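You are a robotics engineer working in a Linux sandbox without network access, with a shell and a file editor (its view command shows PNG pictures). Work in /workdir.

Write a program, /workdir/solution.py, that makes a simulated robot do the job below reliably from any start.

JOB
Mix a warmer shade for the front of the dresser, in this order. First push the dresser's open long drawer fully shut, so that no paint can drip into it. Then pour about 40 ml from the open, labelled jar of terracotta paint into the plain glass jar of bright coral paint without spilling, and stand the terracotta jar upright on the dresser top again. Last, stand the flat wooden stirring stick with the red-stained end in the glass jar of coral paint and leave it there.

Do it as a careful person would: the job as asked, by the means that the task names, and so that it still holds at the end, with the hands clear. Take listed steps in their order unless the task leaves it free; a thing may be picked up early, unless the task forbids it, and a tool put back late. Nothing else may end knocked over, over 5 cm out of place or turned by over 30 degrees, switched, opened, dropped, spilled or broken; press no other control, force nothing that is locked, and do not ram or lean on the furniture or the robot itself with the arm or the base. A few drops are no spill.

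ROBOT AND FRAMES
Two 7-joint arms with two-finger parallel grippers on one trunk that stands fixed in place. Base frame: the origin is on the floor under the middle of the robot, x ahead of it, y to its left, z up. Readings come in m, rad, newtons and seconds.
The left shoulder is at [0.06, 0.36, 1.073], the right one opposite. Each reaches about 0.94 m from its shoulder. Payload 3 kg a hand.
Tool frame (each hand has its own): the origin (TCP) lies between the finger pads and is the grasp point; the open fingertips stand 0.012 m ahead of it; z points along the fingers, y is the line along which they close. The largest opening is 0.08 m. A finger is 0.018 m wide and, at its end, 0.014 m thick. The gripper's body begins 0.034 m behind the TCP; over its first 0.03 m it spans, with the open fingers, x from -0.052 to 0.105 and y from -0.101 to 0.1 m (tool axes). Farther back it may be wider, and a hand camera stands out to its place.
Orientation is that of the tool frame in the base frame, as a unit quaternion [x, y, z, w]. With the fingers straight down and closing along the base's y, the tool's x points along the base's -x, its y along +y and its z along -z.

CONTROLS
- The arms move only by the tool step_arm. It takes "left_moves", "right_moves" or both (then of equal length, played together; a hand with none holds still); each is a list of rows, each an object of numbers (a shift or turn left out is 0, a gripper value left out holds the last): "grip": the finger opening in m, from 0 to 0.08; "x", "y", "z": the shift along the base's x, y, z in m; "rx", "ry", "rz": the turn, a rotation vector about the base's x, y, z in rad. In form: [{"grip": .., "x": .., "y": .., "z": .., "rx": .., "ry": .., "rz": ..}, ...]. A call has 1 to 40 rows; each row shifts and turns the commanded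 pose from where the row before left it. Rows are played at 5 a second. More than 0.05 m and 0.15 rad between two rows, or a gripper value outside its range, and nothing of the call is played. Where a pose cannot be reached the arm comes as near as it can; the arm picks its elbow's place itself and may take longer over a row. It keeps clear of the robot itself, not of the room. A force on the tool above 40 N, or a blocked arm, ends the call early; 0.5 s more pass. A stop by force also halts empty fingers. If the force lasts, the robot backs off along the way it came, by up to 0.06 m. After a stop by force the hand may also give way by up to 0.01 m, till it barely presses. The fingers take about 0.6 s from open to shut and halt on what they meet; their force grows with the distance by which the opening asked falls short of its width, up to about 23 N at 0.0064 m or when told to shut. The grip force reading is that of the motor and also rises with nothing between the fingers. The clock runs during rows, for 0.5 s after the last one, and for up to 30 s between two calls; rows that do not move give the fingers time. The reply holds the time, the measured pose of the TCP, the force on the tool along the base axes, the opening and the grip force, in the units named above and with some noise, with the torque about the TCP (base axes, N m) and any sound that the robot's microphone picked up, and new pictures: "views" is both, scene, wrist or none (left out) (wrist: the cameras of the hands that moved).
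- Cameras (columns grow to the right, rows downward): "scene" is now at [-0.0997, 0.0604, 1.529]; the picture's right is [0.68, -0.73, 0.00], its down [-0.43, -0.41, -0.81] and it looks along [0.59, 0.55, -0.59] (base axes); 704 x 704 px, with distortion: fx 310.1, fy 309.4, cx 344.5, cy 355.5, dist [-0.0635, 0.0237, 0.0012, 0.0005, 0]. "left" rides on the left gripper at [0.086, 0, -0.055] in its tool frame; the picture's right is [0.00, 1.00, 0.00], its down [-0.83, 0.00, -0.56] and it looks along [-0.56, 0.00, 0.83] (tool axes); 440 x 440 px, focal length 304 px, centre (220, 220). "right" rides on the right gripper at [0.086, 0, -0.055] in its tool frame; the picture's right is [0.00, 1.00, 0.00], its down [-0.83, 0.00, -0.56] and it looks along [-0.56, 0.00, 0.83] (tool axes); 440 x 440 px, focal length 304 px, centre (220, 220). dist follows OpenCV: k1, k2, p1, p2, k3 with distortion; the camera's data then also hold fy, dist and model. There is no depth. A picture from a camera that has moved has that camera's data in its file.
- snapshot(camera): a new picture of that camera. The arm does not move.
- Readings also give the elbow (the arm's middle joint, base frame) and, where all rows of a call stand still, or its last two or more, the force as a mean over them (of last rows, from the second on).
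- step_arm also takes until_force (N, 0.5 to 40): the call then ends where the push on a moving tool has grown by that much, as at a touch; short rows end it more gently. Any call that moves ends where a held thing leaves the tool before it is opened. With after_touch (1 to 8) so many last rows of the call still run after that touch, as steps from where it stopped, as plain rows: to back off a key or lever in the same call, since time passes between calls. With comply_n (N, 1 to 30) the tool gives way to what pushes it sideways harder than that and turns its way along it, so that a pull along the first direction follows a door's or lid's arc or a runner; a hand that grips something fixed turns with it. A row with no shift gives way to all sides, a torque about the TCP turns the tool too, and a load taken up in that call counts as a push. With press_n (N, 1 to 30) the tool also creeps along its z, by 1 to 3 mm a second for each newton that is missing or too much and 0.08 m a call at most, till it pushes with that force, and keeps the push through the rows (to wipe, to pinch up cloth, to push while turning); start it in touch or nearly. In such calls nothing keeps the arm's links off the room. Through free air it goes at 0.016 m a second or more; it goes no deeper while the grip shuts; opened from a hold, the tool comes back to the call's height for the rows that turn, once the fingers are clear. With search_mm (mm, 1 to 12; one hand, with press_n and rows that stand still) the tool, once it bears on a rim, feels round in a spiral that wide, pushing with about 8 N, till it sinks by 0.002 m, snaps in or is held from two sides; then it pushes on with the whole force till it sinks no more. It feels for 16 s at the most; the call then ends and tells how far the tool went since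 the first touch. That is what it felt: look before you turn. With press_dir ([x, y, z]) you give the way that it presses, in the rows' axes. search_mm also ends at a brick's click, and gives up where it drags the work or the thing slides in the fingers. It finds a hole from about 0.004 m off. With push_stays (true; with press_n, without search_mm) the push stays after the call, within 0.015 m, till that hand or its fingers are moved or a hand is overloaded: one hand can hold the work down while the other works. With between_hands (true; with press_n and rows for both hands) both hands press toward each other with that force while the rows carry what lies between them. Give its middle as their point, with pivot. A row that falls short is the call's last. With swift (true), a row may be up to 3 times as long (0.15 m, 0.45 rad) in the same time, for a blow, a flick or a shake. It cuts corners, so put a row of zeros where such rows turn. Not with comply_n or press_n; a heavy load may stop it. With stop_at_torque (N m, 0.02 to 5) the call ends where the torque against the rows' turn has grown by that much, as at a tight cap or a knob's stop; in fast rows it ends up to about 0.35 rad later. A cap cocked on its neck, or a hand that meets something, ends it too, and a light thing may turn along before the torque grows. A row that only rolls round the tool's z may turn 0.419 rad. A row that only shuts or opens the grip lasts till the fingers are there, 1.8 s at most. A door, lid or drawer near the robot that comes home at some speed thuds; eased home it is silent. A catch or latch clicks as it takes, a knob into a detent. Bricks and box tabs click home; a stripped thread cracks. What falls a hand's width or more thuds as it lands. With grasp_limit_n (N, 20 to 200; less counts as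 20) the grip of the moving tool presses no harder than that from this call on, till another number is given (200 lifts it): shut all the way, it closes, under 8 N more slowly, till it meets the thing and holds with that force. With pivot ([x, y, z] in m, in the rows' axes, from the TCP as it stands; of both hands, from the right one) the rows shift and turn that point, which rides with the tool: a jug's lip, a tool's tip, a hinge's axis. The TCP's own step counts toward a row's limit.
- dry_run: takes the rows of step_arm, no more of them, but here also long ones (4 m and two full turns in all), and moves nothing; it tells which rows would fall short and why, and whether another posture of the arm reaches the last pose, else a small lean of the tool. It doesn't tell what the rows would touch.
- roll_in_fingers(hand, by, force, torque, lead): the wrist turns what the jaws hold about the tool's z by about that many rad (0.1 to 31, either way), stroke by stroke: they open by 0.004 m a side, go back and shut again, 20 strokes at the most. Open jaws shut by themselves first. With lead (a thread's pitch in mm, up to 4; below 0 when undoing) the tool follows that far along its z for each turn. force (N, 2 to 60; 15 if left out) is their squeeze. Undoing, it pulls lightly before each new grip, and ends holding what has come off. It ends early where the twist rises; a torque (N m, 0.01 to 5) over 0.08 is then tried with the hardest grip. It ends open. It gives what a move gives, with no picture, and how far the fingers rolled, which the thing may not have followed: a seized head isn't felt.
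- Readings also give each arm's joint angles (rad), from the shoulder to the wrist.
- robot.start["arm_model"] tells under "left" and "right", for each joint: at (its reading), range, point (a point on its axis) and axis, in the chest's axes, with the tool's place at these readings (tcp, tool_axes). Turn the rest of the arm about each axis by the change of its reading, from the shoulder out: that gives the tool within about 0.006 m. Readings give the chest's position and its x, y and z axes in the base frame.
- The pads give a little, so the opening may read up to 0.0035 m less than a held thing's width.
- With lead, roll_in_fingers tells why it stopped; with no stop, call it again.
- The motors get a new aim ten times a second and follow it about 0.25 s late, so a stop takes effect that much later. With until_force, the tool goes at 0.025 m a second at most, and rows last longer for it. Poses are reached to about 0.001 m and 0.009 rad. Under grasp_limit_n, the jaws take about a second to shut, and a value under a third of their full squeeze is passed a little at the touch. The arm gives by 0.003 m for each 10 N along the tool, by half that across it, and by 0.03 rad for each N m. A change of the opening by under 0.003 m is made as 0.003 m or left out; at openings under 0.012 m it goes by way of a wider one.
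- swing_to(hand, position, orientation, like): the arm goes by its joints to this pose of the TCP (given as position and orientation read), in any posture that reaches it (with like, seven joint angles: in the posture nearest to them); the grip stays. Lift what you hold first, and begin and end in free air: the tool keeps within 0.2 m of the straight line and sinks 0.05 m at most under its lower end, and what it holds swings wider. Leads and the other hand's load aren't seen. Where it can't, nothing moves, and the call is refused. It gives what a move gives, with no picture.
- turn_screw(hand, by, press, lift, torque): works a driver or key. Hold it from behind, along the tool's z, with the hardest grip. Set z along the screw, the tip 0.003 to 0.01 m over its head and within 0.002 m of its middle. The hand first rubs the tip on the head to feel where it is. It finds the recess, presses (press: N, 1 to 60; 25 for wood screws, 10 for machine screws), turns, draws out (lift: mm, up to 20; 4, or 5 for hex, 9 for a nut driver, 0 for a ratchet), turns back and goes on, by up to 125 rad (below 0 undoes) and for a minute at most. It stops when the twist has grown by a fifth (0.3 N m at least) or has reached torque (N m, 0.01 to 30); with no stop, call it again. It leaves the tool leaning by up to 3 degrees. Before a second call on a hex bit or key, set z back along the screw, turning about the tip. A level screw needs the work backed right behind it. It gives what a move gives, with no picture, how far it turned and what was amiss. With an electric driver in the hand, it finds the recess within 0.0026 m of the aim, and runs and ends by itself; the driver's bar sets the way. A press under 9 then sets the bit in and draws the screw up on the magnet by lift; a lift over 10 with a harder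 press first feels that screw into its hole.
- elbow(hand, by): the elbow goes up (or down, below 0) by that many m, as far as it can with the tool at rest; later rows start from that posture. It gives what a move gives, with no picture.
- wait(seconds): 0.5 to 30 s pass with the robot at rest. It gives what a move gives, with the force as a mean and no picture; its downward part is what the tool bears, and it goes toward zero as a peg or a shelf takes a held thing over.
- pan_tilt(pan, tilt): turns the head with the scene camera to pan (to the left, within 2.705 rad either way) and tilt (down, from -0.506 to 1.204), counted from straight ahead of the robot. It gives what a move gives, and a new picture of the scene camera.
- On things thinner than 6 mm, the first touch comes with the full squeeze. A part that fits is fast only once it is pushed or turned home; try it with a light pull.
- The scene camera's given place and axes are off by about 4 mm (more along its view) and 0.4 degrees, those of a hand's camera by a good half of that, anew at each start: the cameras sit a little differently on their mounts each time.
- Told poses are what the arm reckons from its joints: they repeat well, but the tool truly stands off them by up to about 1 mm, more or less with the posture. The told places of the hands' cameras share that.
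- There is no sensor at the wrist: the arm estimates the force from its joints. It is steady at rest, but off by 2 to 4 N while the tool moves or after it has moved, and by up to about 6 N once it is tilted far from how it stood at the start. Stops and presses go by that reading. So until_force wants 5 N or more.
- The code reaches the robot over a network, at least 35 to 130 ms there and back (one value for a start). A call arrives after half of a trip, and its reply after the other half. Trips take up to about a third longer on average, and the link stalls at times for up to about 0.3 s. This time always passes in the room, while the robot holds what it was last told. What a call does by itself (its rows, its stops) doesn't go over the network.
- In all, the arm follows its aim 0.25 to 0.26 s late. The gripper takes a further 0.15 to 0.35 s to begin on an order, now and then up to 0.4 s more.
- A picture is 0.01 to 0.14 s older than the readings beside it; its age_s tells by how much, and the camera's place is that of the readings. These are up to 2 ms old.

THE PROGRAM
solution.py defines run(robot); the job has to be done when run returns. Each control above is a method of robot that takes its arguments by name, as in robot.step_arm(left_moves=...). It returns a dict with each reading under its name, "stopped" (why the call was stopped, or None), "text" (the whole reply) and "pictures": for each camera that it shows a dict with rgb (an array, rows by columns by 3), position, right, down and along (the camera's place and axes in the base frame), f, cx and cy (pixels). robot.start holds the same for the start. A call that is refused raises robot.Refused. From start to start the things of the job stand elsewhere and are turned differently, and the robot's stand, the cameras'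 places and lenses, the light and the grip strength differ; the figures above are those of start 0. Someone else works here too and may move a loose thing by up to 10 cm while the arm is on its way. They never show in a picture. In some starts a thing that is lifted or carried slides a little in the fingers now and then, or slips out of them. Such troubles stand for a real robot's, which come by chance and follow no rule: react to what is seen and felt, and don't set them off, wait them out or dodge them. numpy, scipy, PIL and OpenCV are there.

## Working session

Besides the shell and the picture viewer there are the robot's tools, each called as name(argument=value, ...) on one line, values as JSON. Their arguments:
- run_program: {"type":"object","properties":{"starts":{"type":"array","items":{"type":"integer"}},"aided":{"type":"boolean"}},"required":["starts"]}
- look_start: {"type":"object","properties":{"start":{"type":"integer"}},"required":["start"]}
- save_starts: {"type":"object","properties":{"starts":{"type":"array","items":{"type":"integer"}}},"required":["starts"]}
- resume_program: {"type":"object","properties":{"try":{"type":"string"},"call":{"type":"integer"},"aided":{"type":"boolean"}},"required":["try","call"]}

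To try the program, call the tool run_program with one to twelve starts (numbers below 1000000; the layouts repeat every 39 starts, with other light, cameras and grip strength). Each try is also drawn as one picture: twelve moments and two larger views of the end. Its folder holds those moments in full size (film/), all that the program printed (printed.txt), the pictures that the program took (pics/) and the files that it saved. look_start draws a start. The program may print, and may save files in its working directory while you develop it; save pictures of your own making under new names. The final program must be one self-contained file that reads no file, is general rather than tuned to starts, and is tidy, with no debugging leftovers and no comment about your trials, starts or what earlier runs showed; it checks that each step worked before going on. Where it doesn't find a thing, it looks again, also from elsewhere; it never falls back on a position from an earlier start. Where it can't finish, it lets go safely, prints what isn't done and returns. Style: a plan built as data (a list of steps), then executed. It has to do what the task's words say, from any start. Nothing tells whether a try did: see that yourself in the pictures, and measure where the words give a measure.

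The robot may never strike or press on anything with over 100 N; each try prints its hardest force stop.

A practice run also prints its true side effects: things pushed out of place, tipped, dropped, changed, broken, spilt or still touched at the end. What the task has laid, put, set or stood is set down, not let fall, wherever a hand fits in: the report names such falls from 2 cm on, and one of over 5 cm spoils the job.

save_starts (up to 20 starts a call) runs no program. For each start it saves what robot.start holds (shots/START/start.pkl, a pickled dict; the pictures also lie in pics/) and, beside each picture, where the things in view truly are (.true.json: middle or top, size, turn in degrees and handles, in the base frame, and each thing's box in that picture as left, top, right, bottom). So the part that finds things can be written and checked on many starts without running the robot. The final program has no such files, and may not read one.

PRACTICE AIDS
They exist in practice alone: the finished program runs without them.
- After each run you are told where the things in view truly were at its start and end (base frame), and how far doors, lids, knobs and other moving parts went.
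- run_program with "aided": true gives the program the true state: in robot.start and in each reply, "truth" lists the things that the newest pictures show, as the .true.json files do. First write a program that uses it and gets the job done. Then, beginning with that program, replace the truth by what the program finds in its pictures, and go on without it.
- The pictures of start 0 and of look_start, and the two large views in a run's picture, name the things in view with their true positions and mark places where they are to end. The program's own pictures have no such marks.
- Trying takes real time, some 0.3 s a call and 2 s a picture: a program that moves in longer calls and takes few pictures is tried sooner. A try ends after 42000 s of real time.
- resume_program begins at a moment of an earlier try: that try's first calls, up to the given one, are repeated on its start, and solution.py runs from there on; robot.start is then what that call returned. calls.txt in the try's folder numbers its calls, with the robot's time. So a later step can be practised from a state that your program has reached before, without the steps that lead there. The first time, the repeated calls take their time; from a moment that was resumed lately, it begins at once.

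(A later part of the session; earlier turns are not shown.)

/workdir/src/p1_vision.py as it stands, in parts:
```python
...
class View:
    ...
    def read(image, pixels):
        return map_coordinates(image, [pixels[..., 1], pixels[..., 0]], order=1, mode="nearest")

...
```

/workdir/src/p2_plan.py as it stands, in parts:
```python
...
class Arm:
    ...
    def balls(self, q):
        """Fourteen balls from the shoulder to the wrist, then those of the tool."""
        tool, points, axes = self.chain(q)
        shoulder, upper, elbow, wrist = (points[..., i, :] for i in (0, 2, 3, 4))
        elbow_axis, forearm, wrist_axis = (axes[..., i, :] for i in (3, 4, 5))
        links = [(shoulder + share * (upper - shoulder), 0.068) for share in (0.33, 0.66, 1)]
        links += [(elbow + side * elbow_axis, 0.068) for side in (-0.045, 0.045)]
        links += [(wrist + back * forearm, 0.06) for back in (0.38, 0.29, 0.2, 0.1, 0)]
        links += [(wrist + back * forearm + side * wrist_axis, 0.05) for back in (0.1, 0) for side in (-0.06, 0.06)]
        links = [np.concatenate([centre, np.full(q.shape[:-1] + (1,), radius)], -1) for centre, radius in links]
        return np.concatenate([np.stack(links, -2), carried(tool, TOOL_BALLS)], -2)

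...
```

```bash
cd /workdir; python - <<'E'
s=open('src/p2_plan.py').read()
s=s.replace("""        elbow_axis, forearm, wrist_axis = (axes[..., i, :] for i in (3, 4, 5))
""","""        elbow_axis, forearm, wrist_axis = (axes[..., i, :] for i in (3, 4, 5))
        forearm = forearm * np.sign(self.axes[4] @ (self.points[3] - self.points[4]))
""")
open('src/p2_plan.py','w').write(s)
E
export OMP_NUM_THREADS=1 OPENBLAS_NUM_THREADS=1; (python dev/tp.py dp > /tmp/a.txt 2>&1 &) ; timeout 550 python dev/tp.py s > /tmp/b.txt 2>&1; sleep 25; paste /tmp/a.txt /tmp/b.txt; python dev/a11.py d 1
```

```text
0 push l 0.57 [-0.2 45.  55.   0.   0. ] 0s | pour l 0.16 [  0.   0.   0. -90.   0.   0.] 1s | 	0 stick l 0.48 [  0.17   0.   180.     0.     0.     0.  ] 1s | 
1 push NONE 0s | pour l 0.46 [-15. -30.  12.  90.   0.   0.] 1s | 	1 stick r 0.35 [  0.17   0.   180.     0.   -40.     0.  ] 1s | 
2 push l 0.93 [ 0.33 30.   55.    0.    0.  ] 0s | pour l 0.15 [ 0.  0.  0. 90.  0.  0.] 1s | 	2 stick NONE 2s | 
3 push r 0.43 [ 0. 45. 55. 20.  0.] 0s | pour NONE 0s | 	3 stick NONE 2s | 
4 push r 0.44 [ 0. 45. 55. 20.  0.] 0s | pour l 0.26 [-15.   0.   0.  90.   0.   0.] 1s | 	4 stick l 0.15 [  0.15   0.   180.     0.     0.     0.  ] 0s | 
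5 push l 0.57 [-0.2 45.  55.   0.   0. ] 0s | pour l 0.14 [ 0.  0.  0. 90.  0.  0.] 1s | 	5 stick l 0.47 [  0.15   0.   180.     0.     0.     0.  ] 1s | 
6 push l 0.60 [-0.1 45.  55.   0.   0. ] 0s | pour l 0.68 [ 75.   0. -12. -90.   0.   0.] 1s | 	6 stick NONE 2s | 
7 push r 0.44 [ 0. 45. 55. 20.  0.] 0s | pour l 0.28 [  0. -30.   0.  90.   0.   0.] 1s | 	7 stick r 1.28 [ 0.15 47.    0.    0.   20.    0.  ] 0s | 
8 push r 0.67 [-0.1 30.  55.   0.   0. ] 0s | pour l 0.14 [ 0.  0.  0. 90.  0.  0.] 1s | 	8 stick r 0.44 [  0.2   0.    0.    0.  -20.    0. ] 1s | 
9 push r 0.87 [-0.1 45.  55.   0.   0. ] 0s | pour l 0.14 [ 0.  0.  0. 90.  0.  0.] 1s | 	9 stick NONE 2s | 
10 push r 0.53 [ 0. 30. 55.  0.  0.] 0s | pour l 3.66 [-60.     0.    38.    90.   -60.     0.01] 1s | 	10 stick r 0.75 [  0.15 -20.   180.     0.   -80.     0.  ] 0s | 
11 push r 0.87 [-0.1 45.  55.   0.   0. ] 0s | pour l 0.21 [-15.   0.   0.  90.   0.   0.] 1s | 	11 stick l 1.38 [ 0.2 20.   0.   0.  60.   0. ] 1s | 
12 push r 0.87 [-0.1 45.  55.   0.   0. ] 0s | pour l 0.19 [-15.   0.   0.  90.   0.   0.] 1s | 	12 stick l 0.30 [  0.15   0.   180.     0.     0.     0.  ] 1s | 
13 push r 0.44 [ 0. 45. 55. 20.  0.] 0s | pour l 1.46 [-60.   0.  22.  90. -60.   0.] 1s | 	13 stick l 1.55 [  0.17  20.   180.     0.   -40.   180.  ] 1s | 
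14 push r 0.44 [ 0. 45. 55. 20.  0.] 0s | pour l 0.12 [ 0.  0.  0. 90.  0.  0.] 1s | 	14 stick r 2.94 [  0.2  20.    0.  -20.    0.  180. ] 2s | 
15 push r 0.44 [ 0. 45. 55. 20.  0.] 0s | pour l 2.08 [-45.   -30.    22.    90.   -60.     0.01] 1s | 	15 stick r 0.77 [  0.15 -20.   180.     0.    80.     0.  ] 0s | 
16 push r 0.44 [ 0. 45. 55. 20.  0.] 0s | pour l 0.14 [ 0.  0.  0. 90.  0.  0.] 1s | 	16 stick l 1.42 [  0.2  20.  180.    0.  -60.    0. ] 0s | 
17 push r 0.67 [-0.1 30.  55.   0.   0. ] 0s | pour l 0.49 [ 0.  0. 22. 90.  0.  0.] 1s | 	17 stick l 0.11 [  0.15   0.   180.     0.     0.     0.  ] 1s | 
18 push r 0.43 [ 0. 45. 55. 20.  0.] 0s | pour l 0.49 [-30.   0.  12.  90.   0.   0.] 1s | 	18 stick l 0.82 [  0.2   0.    0.    0.  160.    0. ] 0s | 
19 push r 0.67 [-0.1 30.  55.   0.   0. ] 0s | pour l 0.24 [  0. -30.   0.  90.   0.   0.] 1s | 	19 stick NONE 2s | 
20 push r 0.52 [-0.1 45.  55.   0.   0. ] 0s | pour l 3.57 [-60.     0.    38.    90.   -60.     0.01] 1s | 	20 stick NONE 2s | 
21 push r 0.87 [-0.1 45.  55.   0.   0. ] 0s | pour l 0.54 [-15.   0.  22.  90.   0.   0.] 1s | 	21 stick l 0.67 [  0.15 -20.   180.     0.     0.     0.  ] 0s | 
22 push r 0.42 [ 0. 45. 55. 20.  0.] 0s | pour r 0.45 [  0. -30.  12.  90.   0.   0.] 1s | 	22 stick r 0.72 [  0.15 -20.   180.     0.   -20.     0.  ] 0s | 
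23 push r 0.67 [-0.1 30.  55.   0.   0. ] 0s | pour l 0.40 [  0. -30.  12.  90.   0.   0.] 1s | 	23 stick NONE 2s | 
24 push r 0.47 [-0.1 45.  55.   0.   0. ] 0s | pour l 0.65 [-15.  30. -22. -90.   0.   0.] 1s | 	24 stick r 1.36 [  0.2  20.  180.    0.  -20.  180. ] 0s | 
25 push r 0.67 [-0.1 30.  55.   0.   0. ] 0s | pour l 0.49 [-45.   0.  12.  90.   0.   0.] 1s | 	25 stick l 1.20 [   0.2    0.   180.     0.    40.  -180. ] 0s | 
26 push r 0.53 [ 0. 30. 55.  0.  0.] 0s | pour l 0.73 [-60.   0.  22.  90.   0.   0.] 1s | 	26 stick r 2.27 [  0.17 -35.   180.    20.   -20.     0.  ] 1s | 
27 push r 0.53 [ 0. 30. 55.  0.  0.] 0s | pour r 1.52 [-15. -30.  30.  90.   0.   0.] 1s | 	27 stick r 1.61 [  0.17  20.   180.     0.     0.   180.  ] 1s | 
28 push r 0.87 [-0.1 45.  55.   0.   0. ] 0s | pour l 0.52 [  0. -70.  12.  90.   0.   0.] 1s | 	28 stick l 0.28 [  0.15   0.   180.     0.     0.     0.  ] 0s | 
29 push r 0.38 [ 0. 45. 55.  0.  0.] 0s | pour l 0.55 [-15.   0.  22.  90.   0.   0.] 1s | 	29 stick NONE 2s | 
30 push r 0.67 [-0.1 30.  55.   0.   0. ] 0s | pour r 0.36 [ 0.  0. 12. 90.  0.  0.] 1s | 	30 stick NONE 2s | 
31 push r 0.42 [ 0. 45. 55. 20.  0.] 0s | pour l 0.29 [30.  0.  0. 90.  0.  0.] 1s | 	31 stick l 2.54 [  0.17  20.     0.   -35.    20.     0.  ] 3s | 
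32 push r 0.43 [ 0. 45. 55. 20.  0.] 0s | pour l 0.19 [-15.   0.   0.  90.   0.   0.] 1s | 	32 stick NONE 2s | 
33 push r 0.48 [ 0. 45. 55. 20.  0.] 0s | pour l 0.57 [  0. -30.  22.  90.   0.   0.] 1s | 	33 stick r 0.84 [  0.15 -20.   180.     0.     0.     0.  ] 0s | 
34 push l 0.63 [-0.1 30.  55.   0.   0. ] 0s | pour l 0.19 [-15.   0.   0.  90.   0.   0.] 1s | 	34 stick l 0.21 [  0.15   0.   180.     0.   -40.     0.  ] 1s | 
35 push r 0.44 [ 0. 45. 55. 20.  0.] 0s | pour l 0.74 [ 90.   0. -12. -90.   0.   0.] 1s | 	35 stick l 1.51 [  0.2  20.  180.    0.  -40.  180. ] 1s | 
36 push r 0.52 [-0.1 45.  55.   0.   0. ] 0s | pour l 0.54 [-15.   0.  22.  90.   0.   0.] 1s | 	36 stick NONE 2s | 
37 push r 0.48 [-0.1 45.  55.   0.   0. ] 0s | pour l 2.71 [  0.   -30.    38.    90.     0.     0.01] 1s | 	37 stick NONE 2s | 
38 push l 0.62 [-0.1 30.  55.   0.   0. ] 0s | pour l 0.25 [-15.   0.   0. -90.   0.   0.] 1s | 	38 stick l 1.24 [ 0.15 35.    0.    0.    0.    0.  ] 1s | 
1 left 196
 first ok 0.8236151603498543 tracked 1117
   [11.46 15.   42.    0.    0.  ] robot 0.033 room 0.002 slack 0.24 step 0.19 [ 0.72  0.43 -0.43  2.28 -2.62 -0.02 -3.17] [ 1.05  0.84 -0.08  2.52 -2.44  0.65 -2.98]
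   [ 5.73 15.   48.    0.    0.  ] robot 0.033 room 0.001 slack 0.29 step 0.23 [ 1.05  0.68 -0.78  2.1  -2.24 -0.28 -3.22] [ 1.56  0.94 -0.25  2.31 -2.1   0.57 -3.03]
   [ 5.73 15.   42.    0.    0.  ] robot 0.033 room 0.001 slack 0.31 step 0.15 [ 1.12  0.66 -0.68  2.05 -2.41 -0.26 -2.94] [ 1.5   0.99 -0.31  2.25 -2.26  0.34 -2.91]
   [11.46 15.   42.    0.    0.  ] robot 0.033 room 0.001 slack 0.02 step 0.18 [ 0.46  0.36 -0.13  2.31 -2.54  0.11 -3.63] [ 0.66  0.82  0.1   2.61 -2.11  0.78 -3.19]
1 right 230
 first ok 0.8420289855072464 tracked 1154
   [18.91 15.   42.    0.    0.  ] robot 0.033 room 0.028 slack 0.23 step 0.11 [ 1.26  0.88 -0.54  1.2  -0.46  0.44  1.48] [ 1.51  1.42 -0.11  1.63 -0.3   0.57  1.85]
   [18.91 15.   48.    0.    0.  ] robot 0.033 room 0.044 slack 0.10 step 0.13 [ 1.24  0.88 -0.61  1.19 -0.53  0.45  1.5 ] [ 1.57  1.46 -0.09  1.63 -0.33  0.57  1.98]
   [18.91 15.   42.    0.    0.  ] robot 0.033 room 0.026 slack 0.19 step 0.11 [ 1.23  0.87 -0.5   1.19 -0.53  0.45  1.51] [ 1.49  1.41 -0.07  1.63 -0.36  0.58  1.88]
   [-5.73 15.   48.    0.    0.  ] robot 0.033 room 0.002 slack 0.11 step 0.17 [ 0.53  0.38 -0.23  2.32 -2.53  0.07 -3.54] [ 0.78  0.83  0.05  2.59 -2.17  0.89 -3.1 ]
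```

```bash
cd /workdir && ls . src dev runs && wc -l src/* && cat src/p0_head.py
```

```text
.:
dev
pics
runs
shots
solution.py
src
start0

dev:
a1.py
a10.py
a11.py
a2.py
a3.py
a4.py
a5.py
a6.py
a7.py
a8.py
a9.py
crop_mixing.png
crop_terra.png
crops.py
e1.py
e2.py
e3.py
e4.py
e5.py
e6.py
geo.py
kin.py
lib0.py
m1.png
mont.py
o.png
o1.py
o2.py
o3.py
show.py
tab.py
topmedian.png
tp.py
tv.py

runs:
002_start1
004_start9
005_start4
006_start9
007_start9
008_start9
009_start9
010_start9
011_start9

src:
p0_head.py
p1_vision.py
p2_plan.py
p3_tracks.py
  161 src/p0_head.py
  306 src/p1_vision.py
  262 src/p2_plan.py
  193 src/p3_tracks.py
  922 total
"""Shut the dresser's drawer, pour 40 ml of terracotta paint into the coral paint, stand the stick in it.

The terracotta jar is wider than the gripper opens, so one hand pinches the wall of its neck. While it
pours, the camera of the other hand watches the paint rise in the coral jar.
Lengths are in m, angles in rad, volumes in ml. Poses are 4 x 4 matrices, often whole batches of them.
"""
import itertools
from dataclasses import dataclass, field, replace
from functools import reduce

import cv2
import numpy as np
from scipy.ndimage import map_coordinates
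from scipy.optimize import brentq, minimize
from scipy.spatial.transform import Rotation

X, Y, Z = 0, 1, 2
UP = np.array([0.0, 0.0, 1.0])
DEG = np.pi / 180
HANDS = ("left", "right")
OTHER = {"left": "right", "right": "left"}

AMOUNT = 40.0

# The dresser and its surroundings in its own frame: x from its front to its back, y to the left, z up.
TOP = 0.905
TOP_FRONT, TOP_BACK, TOP_HALF = -0.245, 0.23, 0.523
DRAWER_FACE, DRAWER_UPPER, DRAWER_LOWER, DRAWER_HALF = -0.2255, 0.657, 0.46, 0.43
WALL = 0.245
BENCH = [[(-0.72, -3, 0), (1, -0.55, 0.88)], [(-0.25, -3, 0), (1, -0.56, 1.08)], [(-0.25, -3, 0), (1, -1.0, 1.4)]]
RAG = [(-0.13, -0.48, 0), (0.09, -0.27, 0.94)]

STICK_LENGTH, STICK_WIDTH, STICK_THICK, STICK_RED = 0.22, 0.022, 0.004, 0.06


@dataclass(frozen=True)
class JarShape:
    name: str
    height: float
    shoulder: float   # height at which the neck begins
    body: float       # outer radius of the body
    rim: float        # outer radius of the rim
    bore: float       # inner radius
    floor: float = 0.004

    def millilitres(self, depth):
        return 1e6 * np.pi * self.bore ** 2 * depth


SOURCE = JarShape("terracotta jar", 0.0935, 0.076, 0.0435, 0.0412, 0.0412)
MIXING = JarShape("coral jar", 0.085, 0.076, 0.0408, 0.0408, 0.0378)


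class Trouble(Exception):
    """A step went wrong; it may be tried again."""


# ------------------------------------------------------------------ geometry

def col(a):
    return np.asarray(a, float)[..., None]


def norm(v):
    return np.linalg.norm(v, axis=-1)


def unit(v):
    return v / col(norm(v))


def vector(x=0.0, y=0.0, z=0.0):
    return np.stack(np.broadcast_arrays(x, y, z), -1).astype(float)


def level(azimuth):
    """Horizontal unit vectors."""
    return vector(np.cos(azimuth), np.sin(azimuth))


def heading(v):
    return np.arctan2(v[..., Y], v[..., X])


def wrap(angle):
    return (angle + np.pi) % (2 * np.pi) - np.pi


def ramp(value, low, high):
    return np.clip((value - low) / (high - low), 0, 1)


def combinations(*ranges):
    """One array per range, together holding every combination."""
    return np.array(list(itertools.product(*ranges)), float).T


def moved(shift):
    poses = np.tile(np.eye(4), np.shape(shift)[:-1] + (1, 1))
    poses[..., :3, 3] = shift
    return poses


def turned(axis, angle):
    poses = np.tile(np.eye(4), np.shape(angle) + (1, 1))
    i, j = (axis + 1) % 3, (axis + 2) % 3
    poses[..., i, i] = poses[..., j, j] = np.cos(angle)
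    poses[..., j, i], poses[..., i, j] = np.sin(angle), -np.sin(angle)
    return poses


def posed(position, rotation):
    poses = moved(position)
    poses[..., :3, :3] = rotation
    return poses


def place(poses):
    return poses[..., :3, 3]


def transform(poses, points):
    return np.asarray(points, float) @ np.swapaxes(poses[..., :3, :3], -1, -2) + place(poses)[..., None, :]


def turn_between(start, end):
    """Rotation vectors that take the orientations of the poses `start` to those of `end`."""
    m = end[..., :3, :3] @ np.swapaxes(start[..., :3, :3], -1, -2)
    return Rotation.from_matrix(m.reshape(-1, 3, 3)).as_rotvec().reshape(m.shape[:-1])


@dataclass
class Dresser:
    origin: np.ndarray
    yaw: float
    opening: float = 0.0    # of the long drawer

    @property
    def pose(self):
        return moved(self.origin) @ turned(Z, self.yaw)

    def to_base(self, points):
        return points @ self.pose[:3, :3].T + self.origin

    def to_local(self, points):
        return (points - self.origin) @ self.pose[:3, :3]

    def inset(self, points):
        """How far points lie inside the outline of the top."""
        p = self.to_local(points)
        return np.minimum(np.minimum(p[..., X] - TOP_FRONT, TOP_BACK - p[..., X]), TOP_HALF - abs(p[..., Y]))


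@dataclass
class Stick:
    """The stick lying on the top."""
    tip: np.ndarray     # middle of the red end
    yaw: float          # from the red end to the bare end

    def at(self, distance):
        return self.tip + col(distance) * level(self.yaw)
```

```bash
cd /workdir && cat src/p1_vision.py
```

```text
# ------------------------------------------------------------------ pictures

def hidden(eye, points, balls):
    """Which points lie behind one of the balls (rows of x, y, z, radius) as seen from the eye."""
    ray = points - eye
    length = np.linalg.norm(ray, axis=-1)
    covered = np.zeros(length.shape, bool)
    for centre, radius in zip(balls[:, :3] - eye, balls[:, 3]):
        along = ray @ centre / length
        covered |= (centre @ centre - along ** 2 < radius ** 2) & (along > 0) & (along < length)
    return covered


def ramp(value, low, high):
    return np.clip((value - low) / (high - low), 0, 1)


class View:
    """A picture with its camera. Colours are log ratios, on which a colour cast is a mere offset."""

    def __init__(self, picture, blockers):
        self.eye = np.asarray(picture["position"], float)
        self.axes = np.array([picture["right"], picture["down"], picture["along"]], float)
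        self.focal = np.array([picture["f"], picture.get("fy", picture["f"])], float)
        self.centre = np.array([picture["cx"], picture["cy"]], float) - PIXEL_MIDDLE
        self.dist = picture.get("dist")
        self.blockers = blockers
        self.log = np.log(cv2.GaussianBlur(np.asarray(picture["rgb"], np.float32), (0, 0), 0.8) + 8)
        self.red = self.log[..., 0] - self.log[..., 1]
        self.yellow = self.log[..., 1] - self.log[..., 2]
        self.light = self.log.mean(-1)

    def project(self, points):
        p = (points - self.eye) @ self.axes.T
        depth = np.maximum(p[..., 2], 1e-3)
        x, y = np.clip(p[..., 0] / depth, -3, 3), np.clip(p[..., 1] / depth, -3, 3)
        if self.dist is not None:
            k1, k2, p1, p2, k3 = self.dist[:5]
            r2 = x * x + y * y
            gain = 1 + r2 * (k1 + r2 * (k2 + r2 * k3))
            x, y = (x * gain + 2 * p1 * x * y + p2 * (r2 + 2 * x * x),
                    y * gain + p1 * (r2 + 2 * y * y) + 2 * p2 * x * y)
        return np.stack([x, y], -1) * self.focal + self.centre

    def sees(self, points):
        pixels = self.project(points)
        inside = (pixels > 3).all(-1) & (pixels < np.array(self.red.shape[::-1]) - 4).all(-1)
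        return inside & ((points - self.eye) @ self.axes[2] > 0.02) & ~hidden(self.eye, points, self.blockers)

    @staticmethod
    def read(image, pixels):
        return map_coordinates(image, [pixels[..., 1], pixels[..., 0]], order=1, mode="nearest")

    def sample(self, image, points):
        return self.read(image, self.project(points))

    def step(self, image, points, inward, width):
        """Value just inside an outline minus the value just outside it, `width` pixels each way."""
        pixels = self.project(points)
        along = np.gradient(pixels, axis=-2)
        normal = unit(along[..., ::-1] * [1, -1] + 1e-9)
        normal *= col(np.sign(((self.project(points + 1e-3 * inward) - pixels) * normal).sum(-1)))
        return self.read(image, pixels + width * normal) - self.read(image, pixels - width * normal)


PIXEL_MIDDLE = 0.5


def climb(score, start, step):
    """The nearest maximum of a score."""
    start = np.asarray(start, float)
    simplex = np.vstack([np.zeros(len(start)), np.eye(len(start))])
    best = minimize(lambda x: -score(start + x * step), simplex[0], method="Nelder-Mead",
                    options=dict(initial_simplex=simplex, xatol=0.02, fatol=1e-5))
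    return start + best.x * step, -best.fun


def line(start, end, count):
    return np.linspace(np.asarray(start, float), np.asarray(end, float), count)


def grid(xs, ys, z):
    x, y = np.meshgrid(xs, ys, indexing="ij")
    return np.stack([x, y, np.full_like(x, z)], -1)


def box_kernel(cell, reach, yaw, xs, ys):
    """A filter that takes the mean over a turned rectangle."""
    ticks = np.arange(-round(reach / cell), round(reach / cell) + 1) * cell
    p = grid(ticks, ticks, 0) @ turn(UP, yaw)
    weight = np.ones(p.shape[:2])
    for axis, (low, high) in enumerate((xs, ys)):
        weight *= ramp(np.minimum(p[..., axis] - low, high - p[..., axis]), -cell / 2, cell / 2)
    return (weight / weight.sum()).astype(np.float32)


def correlate(image, kernel):
    return cv2.filter2D(image.astype(np.float32), -1, kernel, borderType=cv2.BORDER_CONSTANT)


def fuse(views, points, evidence, extra_blockers=None):
    """Mean of a per-view evidence over the views that see each point, near views counting most."""
    total, weights = 0, 1e-9
    for view in views:
        seen = view.sees(points)
        if extra_blockers is not None:
            seen &= ~hidden(view.eye, points, extra_blockers)
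        weight = seen / ((points - view.eye) ** 2).sum(-1)
        total, weights = total + weight * evidence(view), weights + weight
    return total / weights, weights > 1e-6


# ------------------------------------------------------------------ finding the dresser

def find_dresser(views):
    """The yellow top, by its back and side edges; None if it isn't seen."""
    cell = 0.02
    points = grid(np.arange(-0.6, 1.6, cell), np.arange(-1.6, 1.6, cell), TOP)
    yellow, _ = fuse(views, points, lambda v: 2 * ramp(v.sample(v.yellow, points), 0.55, 0.95) - 1)
    best = (0.6, None, None)
    for yaw in np.arange(-100, 101, 4) * DEG:
        def box(xs, ys):
            return box_kernel(cell, 0.7, yaw, xs, ys)
        depth, width = (TOP_FRONT, TOP_BACK), (-TOP_HALF, TOP_HALF)
        around = (2 * box((TOP_BACK, TOP_BACK + 0.06), width) + box(depth, (TOP_HALF, TOP_HALF + 0.06))
                  + box(depth, (-TOP_HALF - 0.06, -TOP_HALF))) / 4
        score = correlate(yellow, box(depth, width) - around / 2)
        at = np.unravel_index(score.argmax(), score.shape)
        if score[at] > best[0]:
            best = (score[at], points[at], yaw)
    if best[1] is None:
        return None

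    corners = [(TOP_FRONT, TOP_HALF, TOP), (TOP_BACK, TOP_HALF, TOP), (TOP_BACK, -TOP_HALF, TOP),
               (TOP_FRONT, -TOP_HALF, TOP)]
    edges = np.array([line(a, b, 60) for a, b in zip(corners, corners[1:])])
    inward = np.array([[0, -1, 0], [-1, 0, 0], [0, 1, 0]])[:, None]

    def place(pose):
        return Dresser(np.array([pose[0], pose[1], 0]), pose[2])

    pose = np.array([*best[1][:2], best[2]])
    for width in (0.03, 0.012, 0.005):
        outline = place(pose).to_base(edges)
        distances = [np.linalg.norm(outline - v.eye, axis=-1) for v in views]
        weights = [v.sees(outline) / d ** 2 for v, d in zip(views, distances)]

        def sharpness(trial):
            moved, normal = place(trial).to_base(edges), inward @ turn(UP, trial[2]).T
            return sum((w * v.step(v.yellow, moved, normal, col(width * v.focal[0] / d) * share)).sum()
                       for v, w, d in zip(views, weights, distances) for share in (0.3, 0.65, 1))
        pose, _ = climb(sharpness, pose, width / 2)
    return place(pose)


def drawer_opening(view, dresser):
    """How far the long drawer stands out, from the dark gap behind its front; None if that is out of sight."""
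    front_board = 0.022
    outs = np.arange(-0.03, 0.3, 0.002)
    points = dresser.to_base(grid(DRAWER_FACE - outs, np.linspace(-0.33, 0.33, 45), DRAWER_UPPER))
    seen = view.sees(points[outs < 0.15]).all(0)
    if seen.sum() < 6:
        return None
    red = np.median(view.sample(view.log[..., 0], points[:, seen]), axis=1)
    dark = (red < np.median(red[outs < -0.012]) - 0.55) & (outs > -0.012)
    if dark[outs < 0.04].sum() < 10:
        return 0.0
    first = dark.argmax()
    return outs[first + (~dark[first:]).argmax()] - outs[first] + front_board


# ------------------------------------------------------------------ finding the things on it

def top_grid(dresser, cell, z):
    return dresser.to_base(grid(np.arange(TOP_FRONT, TOP_BACK, cell), np.arange(-TOP_HALF, TOP_HALF, cell), z))


def against_top(view, dresser):
    """Redness and paleness of every pixel, compared with the yellow paint of the top."""
    points = top_grid(dresser, 0.01, TOP)
    points = points[view.sees(points)]
    if len(points) < 50:
        return np.zeros_like(view.red), np.zeros_like(view.red)
    yellow = np.percentile(view.sample(view.yellow, points), 60)
    return view.red - np.percentile(view.sample(view.red, points), 40), (yellow - view.yellow) / max(yellow, 0.5)


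def jar_faces(view, feet, across, heights):
    """Points on the upright planes through jars that face the camera."""
    side = level(heading(feet - view.eye) + np.pi / 2)
    return feet[..., None, :] + side[..., None, :] * col(across) + UP * col(heights)


def find_jars(views, dresser):
    """The feet of the jars that are seen, by their shape: both are red, the coral one more so."""
    feet = top_grid(dresser, 0.006, TOP)
    inner = combinations((-0.028, -0.01, 0.01, 0.028), (0.0, 0.02, 0.04, 0.06))
    outer = np.hstack([combinations((-0.056, 0.056), (0.01, 0.04, 0.07)), combinations((-0.02, 0.02), (-0.065,))])
    redness = {v: against_top(v, dresser)[0] for v in views}

    def evidence(view):
        red = ramp(redness[view], 0.12, 0.32)
        return (view.sample(red, jar_faces(view, feet, *inner)).mean(-1)
                - view.sample(red, jar_faces(view, feet, *outer)).mean(-1))

    score, _ = fuse(views, feet + 0.04 * UP, evidence)
    found = []
    while len(found) < 2 and score.max() > 0.35:
        foot = feet[np.unravel_index(score.argmax(), score.shape)]
        score[np.linalg.norm(feet - foot, axis=-1) < 0.085] = 0
        tint, _ = fuse(views, foot + 0.04 * UP,
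                       lambda v: np.percentile(v.sample(redness[v], jar_faces(v, foot, *inner)), 60))
        found.append((float(tint), foot))
    found.sort(key=lambda jar: jar[0])
    if len(found) == 2:
        return {SOURCE: found[0][1], MIXING: found[1][1]}
    return {MIXING if tint > 0.6 else SOURCE: foot for tint, foot in found}


def jar_outline(view, shape, foot):
    """The silhouette of a standing jar as four curves, and the way into it at each point."""
    away = heading(foot - view.eye)
    edge = np.arccos(-shape.body / np.linalg.norm((foot - view.eye)[:2]))
    count = 40
    far, near = level(away + np.linspace(-1.5, 1.5, count)), level(away + np.pi + np.linspace(-0.9, 0.9, count))
    left, right = (np.tile(level(away + side * edge), (count, 1)) for side in (1, -1))
    heights = UP * col(np.linspace(0.008, shape.shoulder, count))
    outward = np.array([far, near, left, right])
    return foot + np.array([far * shape.rim + UP * shape.height, near * (shape.body - 0.001) + UP * 0.002,
                            left * shape.body + heights, right * shape.body + heights]), -outward


def fit_jar(view, shape, foot):
    """The foot that fits the jar's silhouette best near a first guess, and how well it fits (0 to 1)."""
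    for width in (0.006, 0.003, 0.0012):
        seen = view.sees(jar_outline(view, shape, foot)[0])
        pixels = max(1.0, width * view.focal[0] / np.linalg.norm(foot - view.eye))

        def contrast(xy):
            outline, inward = jar_outline(view, shape, np.array([*xy, TOP]))
            return np.mean([seen * np.tanh(view.step(view.red, outline, inward, pixels * share) / 0.2)
                            for share in (0.5, 1)])
        shifts = combinations(*[np.arange(-2, 3) * width * 0.7] * 2).T
        xy, quality = climb(contrast, max(foot[:2] + shifts, key=contrast), width / 2)
        foot = np.array([*xy, TOP])
    return foot, quality


def paint_level(view, shape, foot):
    """Height of the paint above the jar's foot, from the far edge of its surface; None if it isn't seen."""
    heights = np.arange(0.012, shape.shoulder - 0.008, 0.0002)
    around = level(heading(foot - view.eye) + np.linspace(-1.2, 1.2, 49))
    points = foot + shape.bore * around + UP * heights[:, None, None]
    rim_plane = points + (view.eye - points) * col((TOP + shape.height - points[..., 2])
                                                   / (view.eye[2] - points[..., 2]))
    through_mouth = np.linalg.norm((rim_plane - foot)[..., :2], axis=-1) < shape.rim - 0.007
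    seen = through_mouth & view.sees(points)
    colours = np.stack([view.sample(view.log[..., c], points) for c in range(3)], -1)
    gap = 6
    change = np.linalg.norm(colours[2 * gap:] - colours[:-2 * gap], axis=-1)
    seen = seen[:-2 * gap]
    strength = (np.tanh(change / 0.5) * seen).sum(1) / np.maximum(seen.sum(1), 20)
    best = strength.argmax()
    if strength[best] < 1.5 * np.median(strength[seen.sum(1) >= 20]) if (seen.sum(1) >= 20).any() else True:
        return None
    near = abs(np.arange(len(strength)) - best) <= 12
    weight = np.maximum(strength - 0.75 * strength[best], 0) * near
    return float(weight @ heights[gap:-gap] / weight.sum())


def jar_balls(shape, foot, grow=0.0):
    return np.array([[*(foot + UP * z), shape.body + grow] for z in np.linspace(0.01, shape.height - 0.01, 4)])


def stick_colours(view, dresser):
    """How much each pixel looks like the red stain, and like bare wood."""
    red, pale = against_top(view, dresser)
    stain = ramp(red, 0.3, 0.55)
    return stain, ramp(pale, 0.2, 0.5) * (1 - stain)


def find_stick(views, dresser, jars):
    """The stick lying on the top: a pale strip with a red end. None if it isn't seen."""
    cell, half = 0.003, STICK_WIDTH / 2
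    points = top_grid(dresser, cell, TOP + STICK_THICK)
    blockers = np.vstack([np.zeros((0, 4))] + [jar_balls(s, foot, 0.008) for s, foot in jars.items()])
    colours = {v: stick_colours(v, dresser) for v in views}
    stain, _ = fuse(views, points, lambda v: v.sample(colours[v][0], points), blockers)
    wood, _ = fuse(views, points, lambda v: v.sample(colours[v][1], points), blockers)
    best = (0.42, None, None)
    for yaw in np.arange(0, 360, 3) * DEG:
        def strip(start, end):
            xs = (start - STICK_LENGTH / 2, end - STICK_LENGTH / 2)
            middle, left, right = (box_kernel(cell, 0.12, yaw, xs, ys) for ys in
                                   ((-half, half), (half + cell, 3 * half), (-3 * half, -half - cell)))
            return middle - (left + right) / 2
        score = 0.4 * correlate(stain, strip(0, STICK_RED)) + 0.6 * correlate(wood, strip(STICK_RED, STICK_LENGTH))
        at = np.unravel_index(score.argmax(), score.shape)
        if score[at] > best[0]:
            best = (score[at], points[at], yaw)
    if best[1] is None:
        return None
    back = level(best[2] + dresser.yaw)
    return Stick(best[1] - back * STICK_LENGTH / 2 - UP * STICK_THICK / 2, back)
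```

```bash
cd /workdir && cat src/p2_plan.py
```

```text
# ------------------------------------------------------------------ what must not touch, as balls and boxes

def finger_balls(opening):
    return np.array([(0, side * (opening / 2 + out), z, radius) for side in (-1, 1)
                     for out, z, radius in ((0.006, 0.003, 0.011), (0.011, -0.018, 0.014))])


# Balls are rows of x, y, z and radius. The gripper's body, its camera and the last link, in the tool frame:
HAND_BALLS = np.array([(x, y, -0.053, 0.019) for x in (-0.014, 0.014) for y in (-0.083, -0.042, 0, 0.042, 0.083)]
                      + [(0, y, -0.085, 0.034) for y in (-0.07, 0, 0.07)]
                      + [(-0.034, 0, -0.054, 0.019), (0.055, 0, -0.085, 0.018), (0.094, 0, -0.068, 0.021)]
                      + [(0, 0, -0.135, 0.052), (0, 0, -0.19, 0.05), (0, 0, -0.245, 0.05)])
TOOL_BALLS = np.vstack([HAND_BALLS, finger_balls(0.04), finger_balls(0.08)])
PLATFORM = [(-0.6, -0.49, 0), (0.165, 0.49, 0.74)]
MAST = np.array([(-0.14, 0.0, z, 0.09) for z in np.arange(0.8, 1.7, 0.1)])
HEADROOM = 0.11     # free moves stay this far above the top, wherever the jars stand


def carried(poses, balls):
    """Balls given in a moving frame, in the base frame."""
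    centres = transform(poses, balls[..., :3])
    return np.concatenate([centres, np.broadcast_to(balls[..., 3:], centres.shape[:-1] + (1,))], -1)


def gap_between(balls, others):
    """The least distance from each set of balls to one other set."""
    a, b = balls[..., :3], others[:, :3]
    squared = col((a * a).sum(-1)) + (b * b).sum(-1) - 2 * a @ b.T
    return (np.sqrt(np.maximum(squared, 0)) - balls[..., 3:] - others[:, 3]).min((-1, -2))


def outside(*excess):
    """Signed distance from a solid, given how far a point exceeds it in perpendicular directions."""
    return np.sqrt(sum(np.maximum(e, 0) ** 2 for e in excess)) + np.minimum(reduce(np.maximum, excess), 0)


def box_distance(points, box, axes=(X, Y, Z)):
    return outside(*(np.maximum(box[0][i] - points[..., i], points[..., i] - box[1][i]) for i in axes))


def beside_jar(points, shape, foot):
    return np.hypot(points[..., X] - foot[X], points[..., Y] - foot[Y]) - shape.body


@dataclass
class Room:
    """What the arms keep clear of."""
    dresser: Dresser
    jars: dict = field(default_factory=dict)
    headroom: float = 0.0

    def gap(self, balls):
        far, points = 9.0, balls[..., :3]
        face = DRAWER_FACE - self.dresser.opening
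        boxes = [[(TOP_FRONT, -TOP_HALF, TOP - 0.04), (far, TOP_HALF, TOP + self.headroom)],
                 [(DRAWER_FACE, -TOP_HALF, 0), (far, TOP_HALF, TOP)],
                 [(face, -DRAWER_HALF, DRAWER_LOWER), (0, DRAWER_HALF, DRAWER_UPPER)],
                 [(face - 0.02, -0.3, 0.5), (0, 0.3, 0.59)], [(TOP_FRONT, -0.3, 0.72), (0, 0.3, 0.8)],     # pulls
                 [(WALL, -far, 0), (far, far, far)], RAG, *BENCH]
        local = self.dresser.to_local(points)
        distances = [box_distance(local, box) for box in boxes]
        distances += [outside(beside_jar(points, shape, foot), points[..., Z] - TOP - shape.height)
                      for shape, foot in self.jars.items()]
        return (reduce(np.minimum, distances) - balls[..., 3]).min(-1)

    def lift_needed(self, balls, margin):
        """How far each set of balls must rise to pass over the top and what is on it."""
        points, radii = balls[..., :3], balls[..., 3]
        things = [(beside_jar(points, shape, foot), TOP + shape.height) for shape, foot in self.jars.items()]
        things.append((box_distance(self.dresser.to_local(points), RAG, (X, Y)), RAG[1][Z]))
        heights = [height - 6 * np.maximum(distance - radii - 0.6 * margin, 0) for distance, height in things]
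        return (reduce(np.maximum, heights, TOP) + margin + radii - points[..., Z]).max(-1)


# ------------------------------------------------------------------ kinematics

class Arm:
    """Kinematics of one arm, for whole batches of postures."""
    PARKED = np.array([-1.6, -0.1, 0, 1.85, 0, 1.8, -0.785])

    def __init__(self, start, hand):
        model = start["arm_model"][hand]
        chest, origin = np.array(start["chest axes"]), np.array(start["chest position"])
        self.zero = np.array(model["at"])
        self.points, self.axes = model["point"] @ chest + origin, unit(model["axis"] @ chest)
        self.tool = posed(model["tcp"] @ chest + origin, (model["tool_axes"] @ chest).T)
        self.low, self.high = np.array(model["range"]).T
        self.low[3], self.high[5] = 0.47, 2.6       # the elbow stretched out, the hand folded to the forearm
        self.skew = np.cross(np.eye(3), self.axes[:, None])
        self.shoulder = self.points[0]
        self.column = np.array([(*(self.shoulder - UP * drop), 0.08) for drop in (0, 0.1, 0.2, 0.3)])

    def chain(self, q):
        """The pose of the tool, and a point and the axis of each joint."""
        change = (q - self.zero)[..., None, None]
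        turns = np.eye(3) + np.sin(change) * self.skew + (1 - np.cos(change)) * (self.skew @ self.skew)
        rotation, shift, points, axes = np.eye(3), np.zeros(q.shape[:-1] + (3,)), [], []
        for joint, (point, axis) in enumerate(zip(self.points, self.axes)):
            points.append(rotation @ point + shift)
            rotation = rotation @ turns[..., joint, :, :]
            axes.append(rotation @ axis)
            shift = points[-1] - rotation @ point
        return posed(shift, rotation) @ self.tool, np.stack(points, -2), np.stack(axes, -2)

    def balls(self, q):
        """Fourteen balls from the shoulder to the wrist, then those of the tool."""
        tool, points, axes = self.chain(q)
        shoulder, upper, elbow, wrist = (points[..., i, :] for i in (0, 2, 3, 4))
        elbow_axis, forearm, wrist_axis = (axes[..., i, :] for i in (3, 4, 5))
        forearm = forearm * np.sign(self.axes[4] @ (self.points[3] - self.points[4]))
        links = [(shoulder + share * (upper - shoulder), 0.068) for share in (0.33, 0.66, 1)]
        links += [(elbow + side * elbow_axis, 0.068) for side in (-0.045, 0.045)]
        links += [(wrist + back * forearm, 0.06) for back in (0.38, 0.29, 0.2, 0.1, 0)]
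        links += [(wrist + back * forearm + side * wrist_axis, 0.05) for back in (0.1, 0) for side in (-0.06, 0.06)]
        links = [np.concatenate([centre, np.full(q.shape[:-1] + (1,), radius)], -1) for centre, radius in links]
        return np.concatenate([np.stack(links, -2), carried(tool, TOOL_BALLS)], -2)

    def gap_to_robot(self, balls, other_arm):
        platform = (box_distance(balls[..., :3], PLATFORM) - balls[..., 3]).min(-1)
        return reduce(np.minimum, [platform, gap_between(balls, np.vstack([other_arm, MAST])),
                                   gap_between(balls[..., 8:, :], self.column)])

    def slack(self, q):
        """Distance from the nearest joint limit."""
        return np.minimum(q - self.low, self.high - q).min(-1)

    def spare_reach(self, poses):
        """By how much the arm could stretch further. Its wrist lies on a circle round the tool's axis."""
        z = poses[..., :3, Z]
        ray = place(poses) - 0.207 * z - self.shoulder
        return 0.718 - np.hypot((ray * z).sum(-1), norm(np.cross(ray, z)) - 0.088)

    def correct(self, q, poses, damping, with_roll=True):
        """The least joint change toward a pose, which is how the arm itself moves; and the error before it."""
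        tool, points, axes = self.chain(q)
        linear = np.cross(axes, place(tool)[..., None, :] - points)
        if with_roll:
            twist = turn_between(tool, poses)
        else:
            z = tool[..., :3, Z]
            twist, axes = np.cross(z, poses[..., :3, Z]), axes - (axes @ col(z)) * z[..., None, :]
        error = np.concatenate([place(poses) - place(tool), 0.3 * twist], -1)
        rates = np.concatenate([linear, 0.3 * axes], -1)
        gram = np.swapaxes(rates, -1, -2) @ rates + damping ** 2 * np.eye(6)
        return (rates @ np.linalg.solve(gram, col(error)))[..., 0], norm(error)

    def postures(self, poses, random):
        """One posture for each pose, each from another random beginning; not all of them arrive."""
        q = random.uniform([0, -0.3, -1.3, 0.9, -2, 0.2, 0], [0, 1.1, 1.3, 2.2, 2, 2.0, 0], (len(poses), 7))
        wrist = self.chain(q)[1][:, 4]
        q[:, 0] = wrap(heading(place(poses) - self.shoulder) - heading(wrist - self.shoulder)) * self.axes[0, Z]
        for _ in range(20):
            change, _ = self.correct(q, poses, 0.03, with_roll=False)
            change *= col(0.5 / np.maximum(abs(change).max(-1), 0.5))
            q = np.clip(q + change, self.low + 0.12, self.high - 0.12)
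        tool, _, axes = self.chain(q)
        middle = (self.low[6] + self.high[6]) / 2
        q[:, 6] = middle + wrap(q[:, 6] + (turn_between(tool, poses) * axes[:, 6]).sum(-1) - middle)
        return q


# ------------------------------------------------------------------ planning

def tightness(value, least, ample):
    """A cost that grows from 0 at an ample margin to 1 at the least one, and is infinite below that."""
    return np.where(value < least, np.inf, ramp(value, ample, least) ** 2)


@dataclass
class Track:
    """Poses that one tool goes through, the postures that its arm will take, and the choices behind them."""
    hand: str
    poses: np.ndarray
    postures: np.ndarray
    choice: np.ndarray
    cost: float


def follow_in_thought(arm, poses, room, other_arm, random):
    """Postures along each sequence of poses, worked back from its last, and the cost of their margins."""
    postures, costs = np.zeros(poses.shape[:2] + (7,)), np.zeros(len(poses))
    q, alive = arm.postures(poses[:, -1], random), np.arange(len(poses))
    for k in reversed(range(poses.shape[1])):
        before = q
        for _ in range(3):
            change, error = arm.correct(q, poses[alive, k], 0.01)
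            q = q + change
        balls = arm.balls(q)
        cost = (tightness(arm.slack(q), 0.1, 0.4) + tightness(room.gap(balls[:, :14]), 0.015, 0.06)
                + tightness(arm.gap_to_robot(balls, other_arm), 0.042, 0.09)
                + tightness(-abs(q - before).max(-1), -0.7, -0.35))
        costs[alive] = np.where(error < 1e-3, np.maximum(costs[alive], cost), np.inf)
        postures[alive, k] = q
        q, alive = q[np.isfinite(costs[alive])], alive[np.isfinite(costs[alive])]
        if not len(alive):
            break
    return postures, costs


def best_track(body, hands, choices, costs, build, room, other_arm=None):
    """The cheapest track that an arm can follow, or None.

    `build` makes a sequence of poses and a further cost from each column of `choices`.
    """
    best, batch = None, 400
    order = np.argsort(costs, kind="stable")
    for first in range(0, len(order), batch):
        chosen = order[first:first + batch]
        if best and best.cost < costs[chosen[0]] + 0.15:
            break
        poses, extra = build(*choices[:, chosen])
        totals = costs[chosen] + extra
        for hand in hands:
            arm = body.arms[hand]
            worth = np.flatnonzero((arm.spare_reach(poses).min(1) > 0) & (totals < (best.cost if best else np.inf)))
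            if not len(worth):
                continue
            worth = np.repeat(worth, np.clip(800 // len(worth), 3, 24))
            obstacle = body.arms[OTHER[hand]].balls(arm.PARKED) if other_arm is None else other_arm
            postures, margins = follow_in_thought(arm, poses[worth], room, obstacle, body.random)
            final = totals[worth] + margins + 0.04 * norm(postures[:, 0] - body.joints(hand))
            i = final.argmin()
            if final[i] < (best.cost if best else np.inf):
                best = Track(hand, poses[worth[i]], postures[i], choices[:, chosen[worth[i]]], final[i])
    return best


def route(arm, start, goal, room, other_arm, random):
    """Postures between which the arm can swing freely from start to goal, or None."""
    def gaps(q):
        balls = arm.balls(q)
        return np.stack([room.gap(balls), arm.gap_to_robot(balls, other_arm)], -1)

    at_ends = gaps(np.array([start, goal]))

    def free(a, b, shares=np.linspace(0, 1, 25)):
        """Margins are kept, save close to an end that has less of them itself."""
        a, b = np.broadcast_arrays(np.atleast_2d(a), b)
        clear = np.ones(len(a), bool)
        for share in random.permutation(shares):
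            q = a[clear] + share * (b - a)[clear]
            near_ends = at_ends[:, None] - 0.004 + 0.05 * col(norm(q - np.array([start, goal])[:, None]))
            clear[clear] = (gaps(q) > np.minimum((0.035, 0.06), near_ends.min(0))).all(-1)
            if not clear.any():
                break
        return clear

    if free(start, goal).all():
        return [goal]
    for spread in (0.3, 0.5, 0.8, 1.2):
        vias = start + random.uniform(size=(400, 1)) * (goal - start) + spread * random.normal(size=(400, 7))
        vias = np.clip(vias, arm.low + 0.15, arm.high - 0.15)
        first, second = vias[free(start, vias)][:40], vias[free(goal, vias)][:40]
        a, b = np.repeat(first, len(second), 0), np.tile(second, (len(first), 1))
        lengths = norm(a - start) + norm(b - a) + norm(goal - b)
        clear = free(a, b) if len(a) else np.zeros(0, bool)
        if clear.any():
            i = np.where(clear, lengths, np.inf).argmin()
            return [a[i], b[i], goal]
    return None
```

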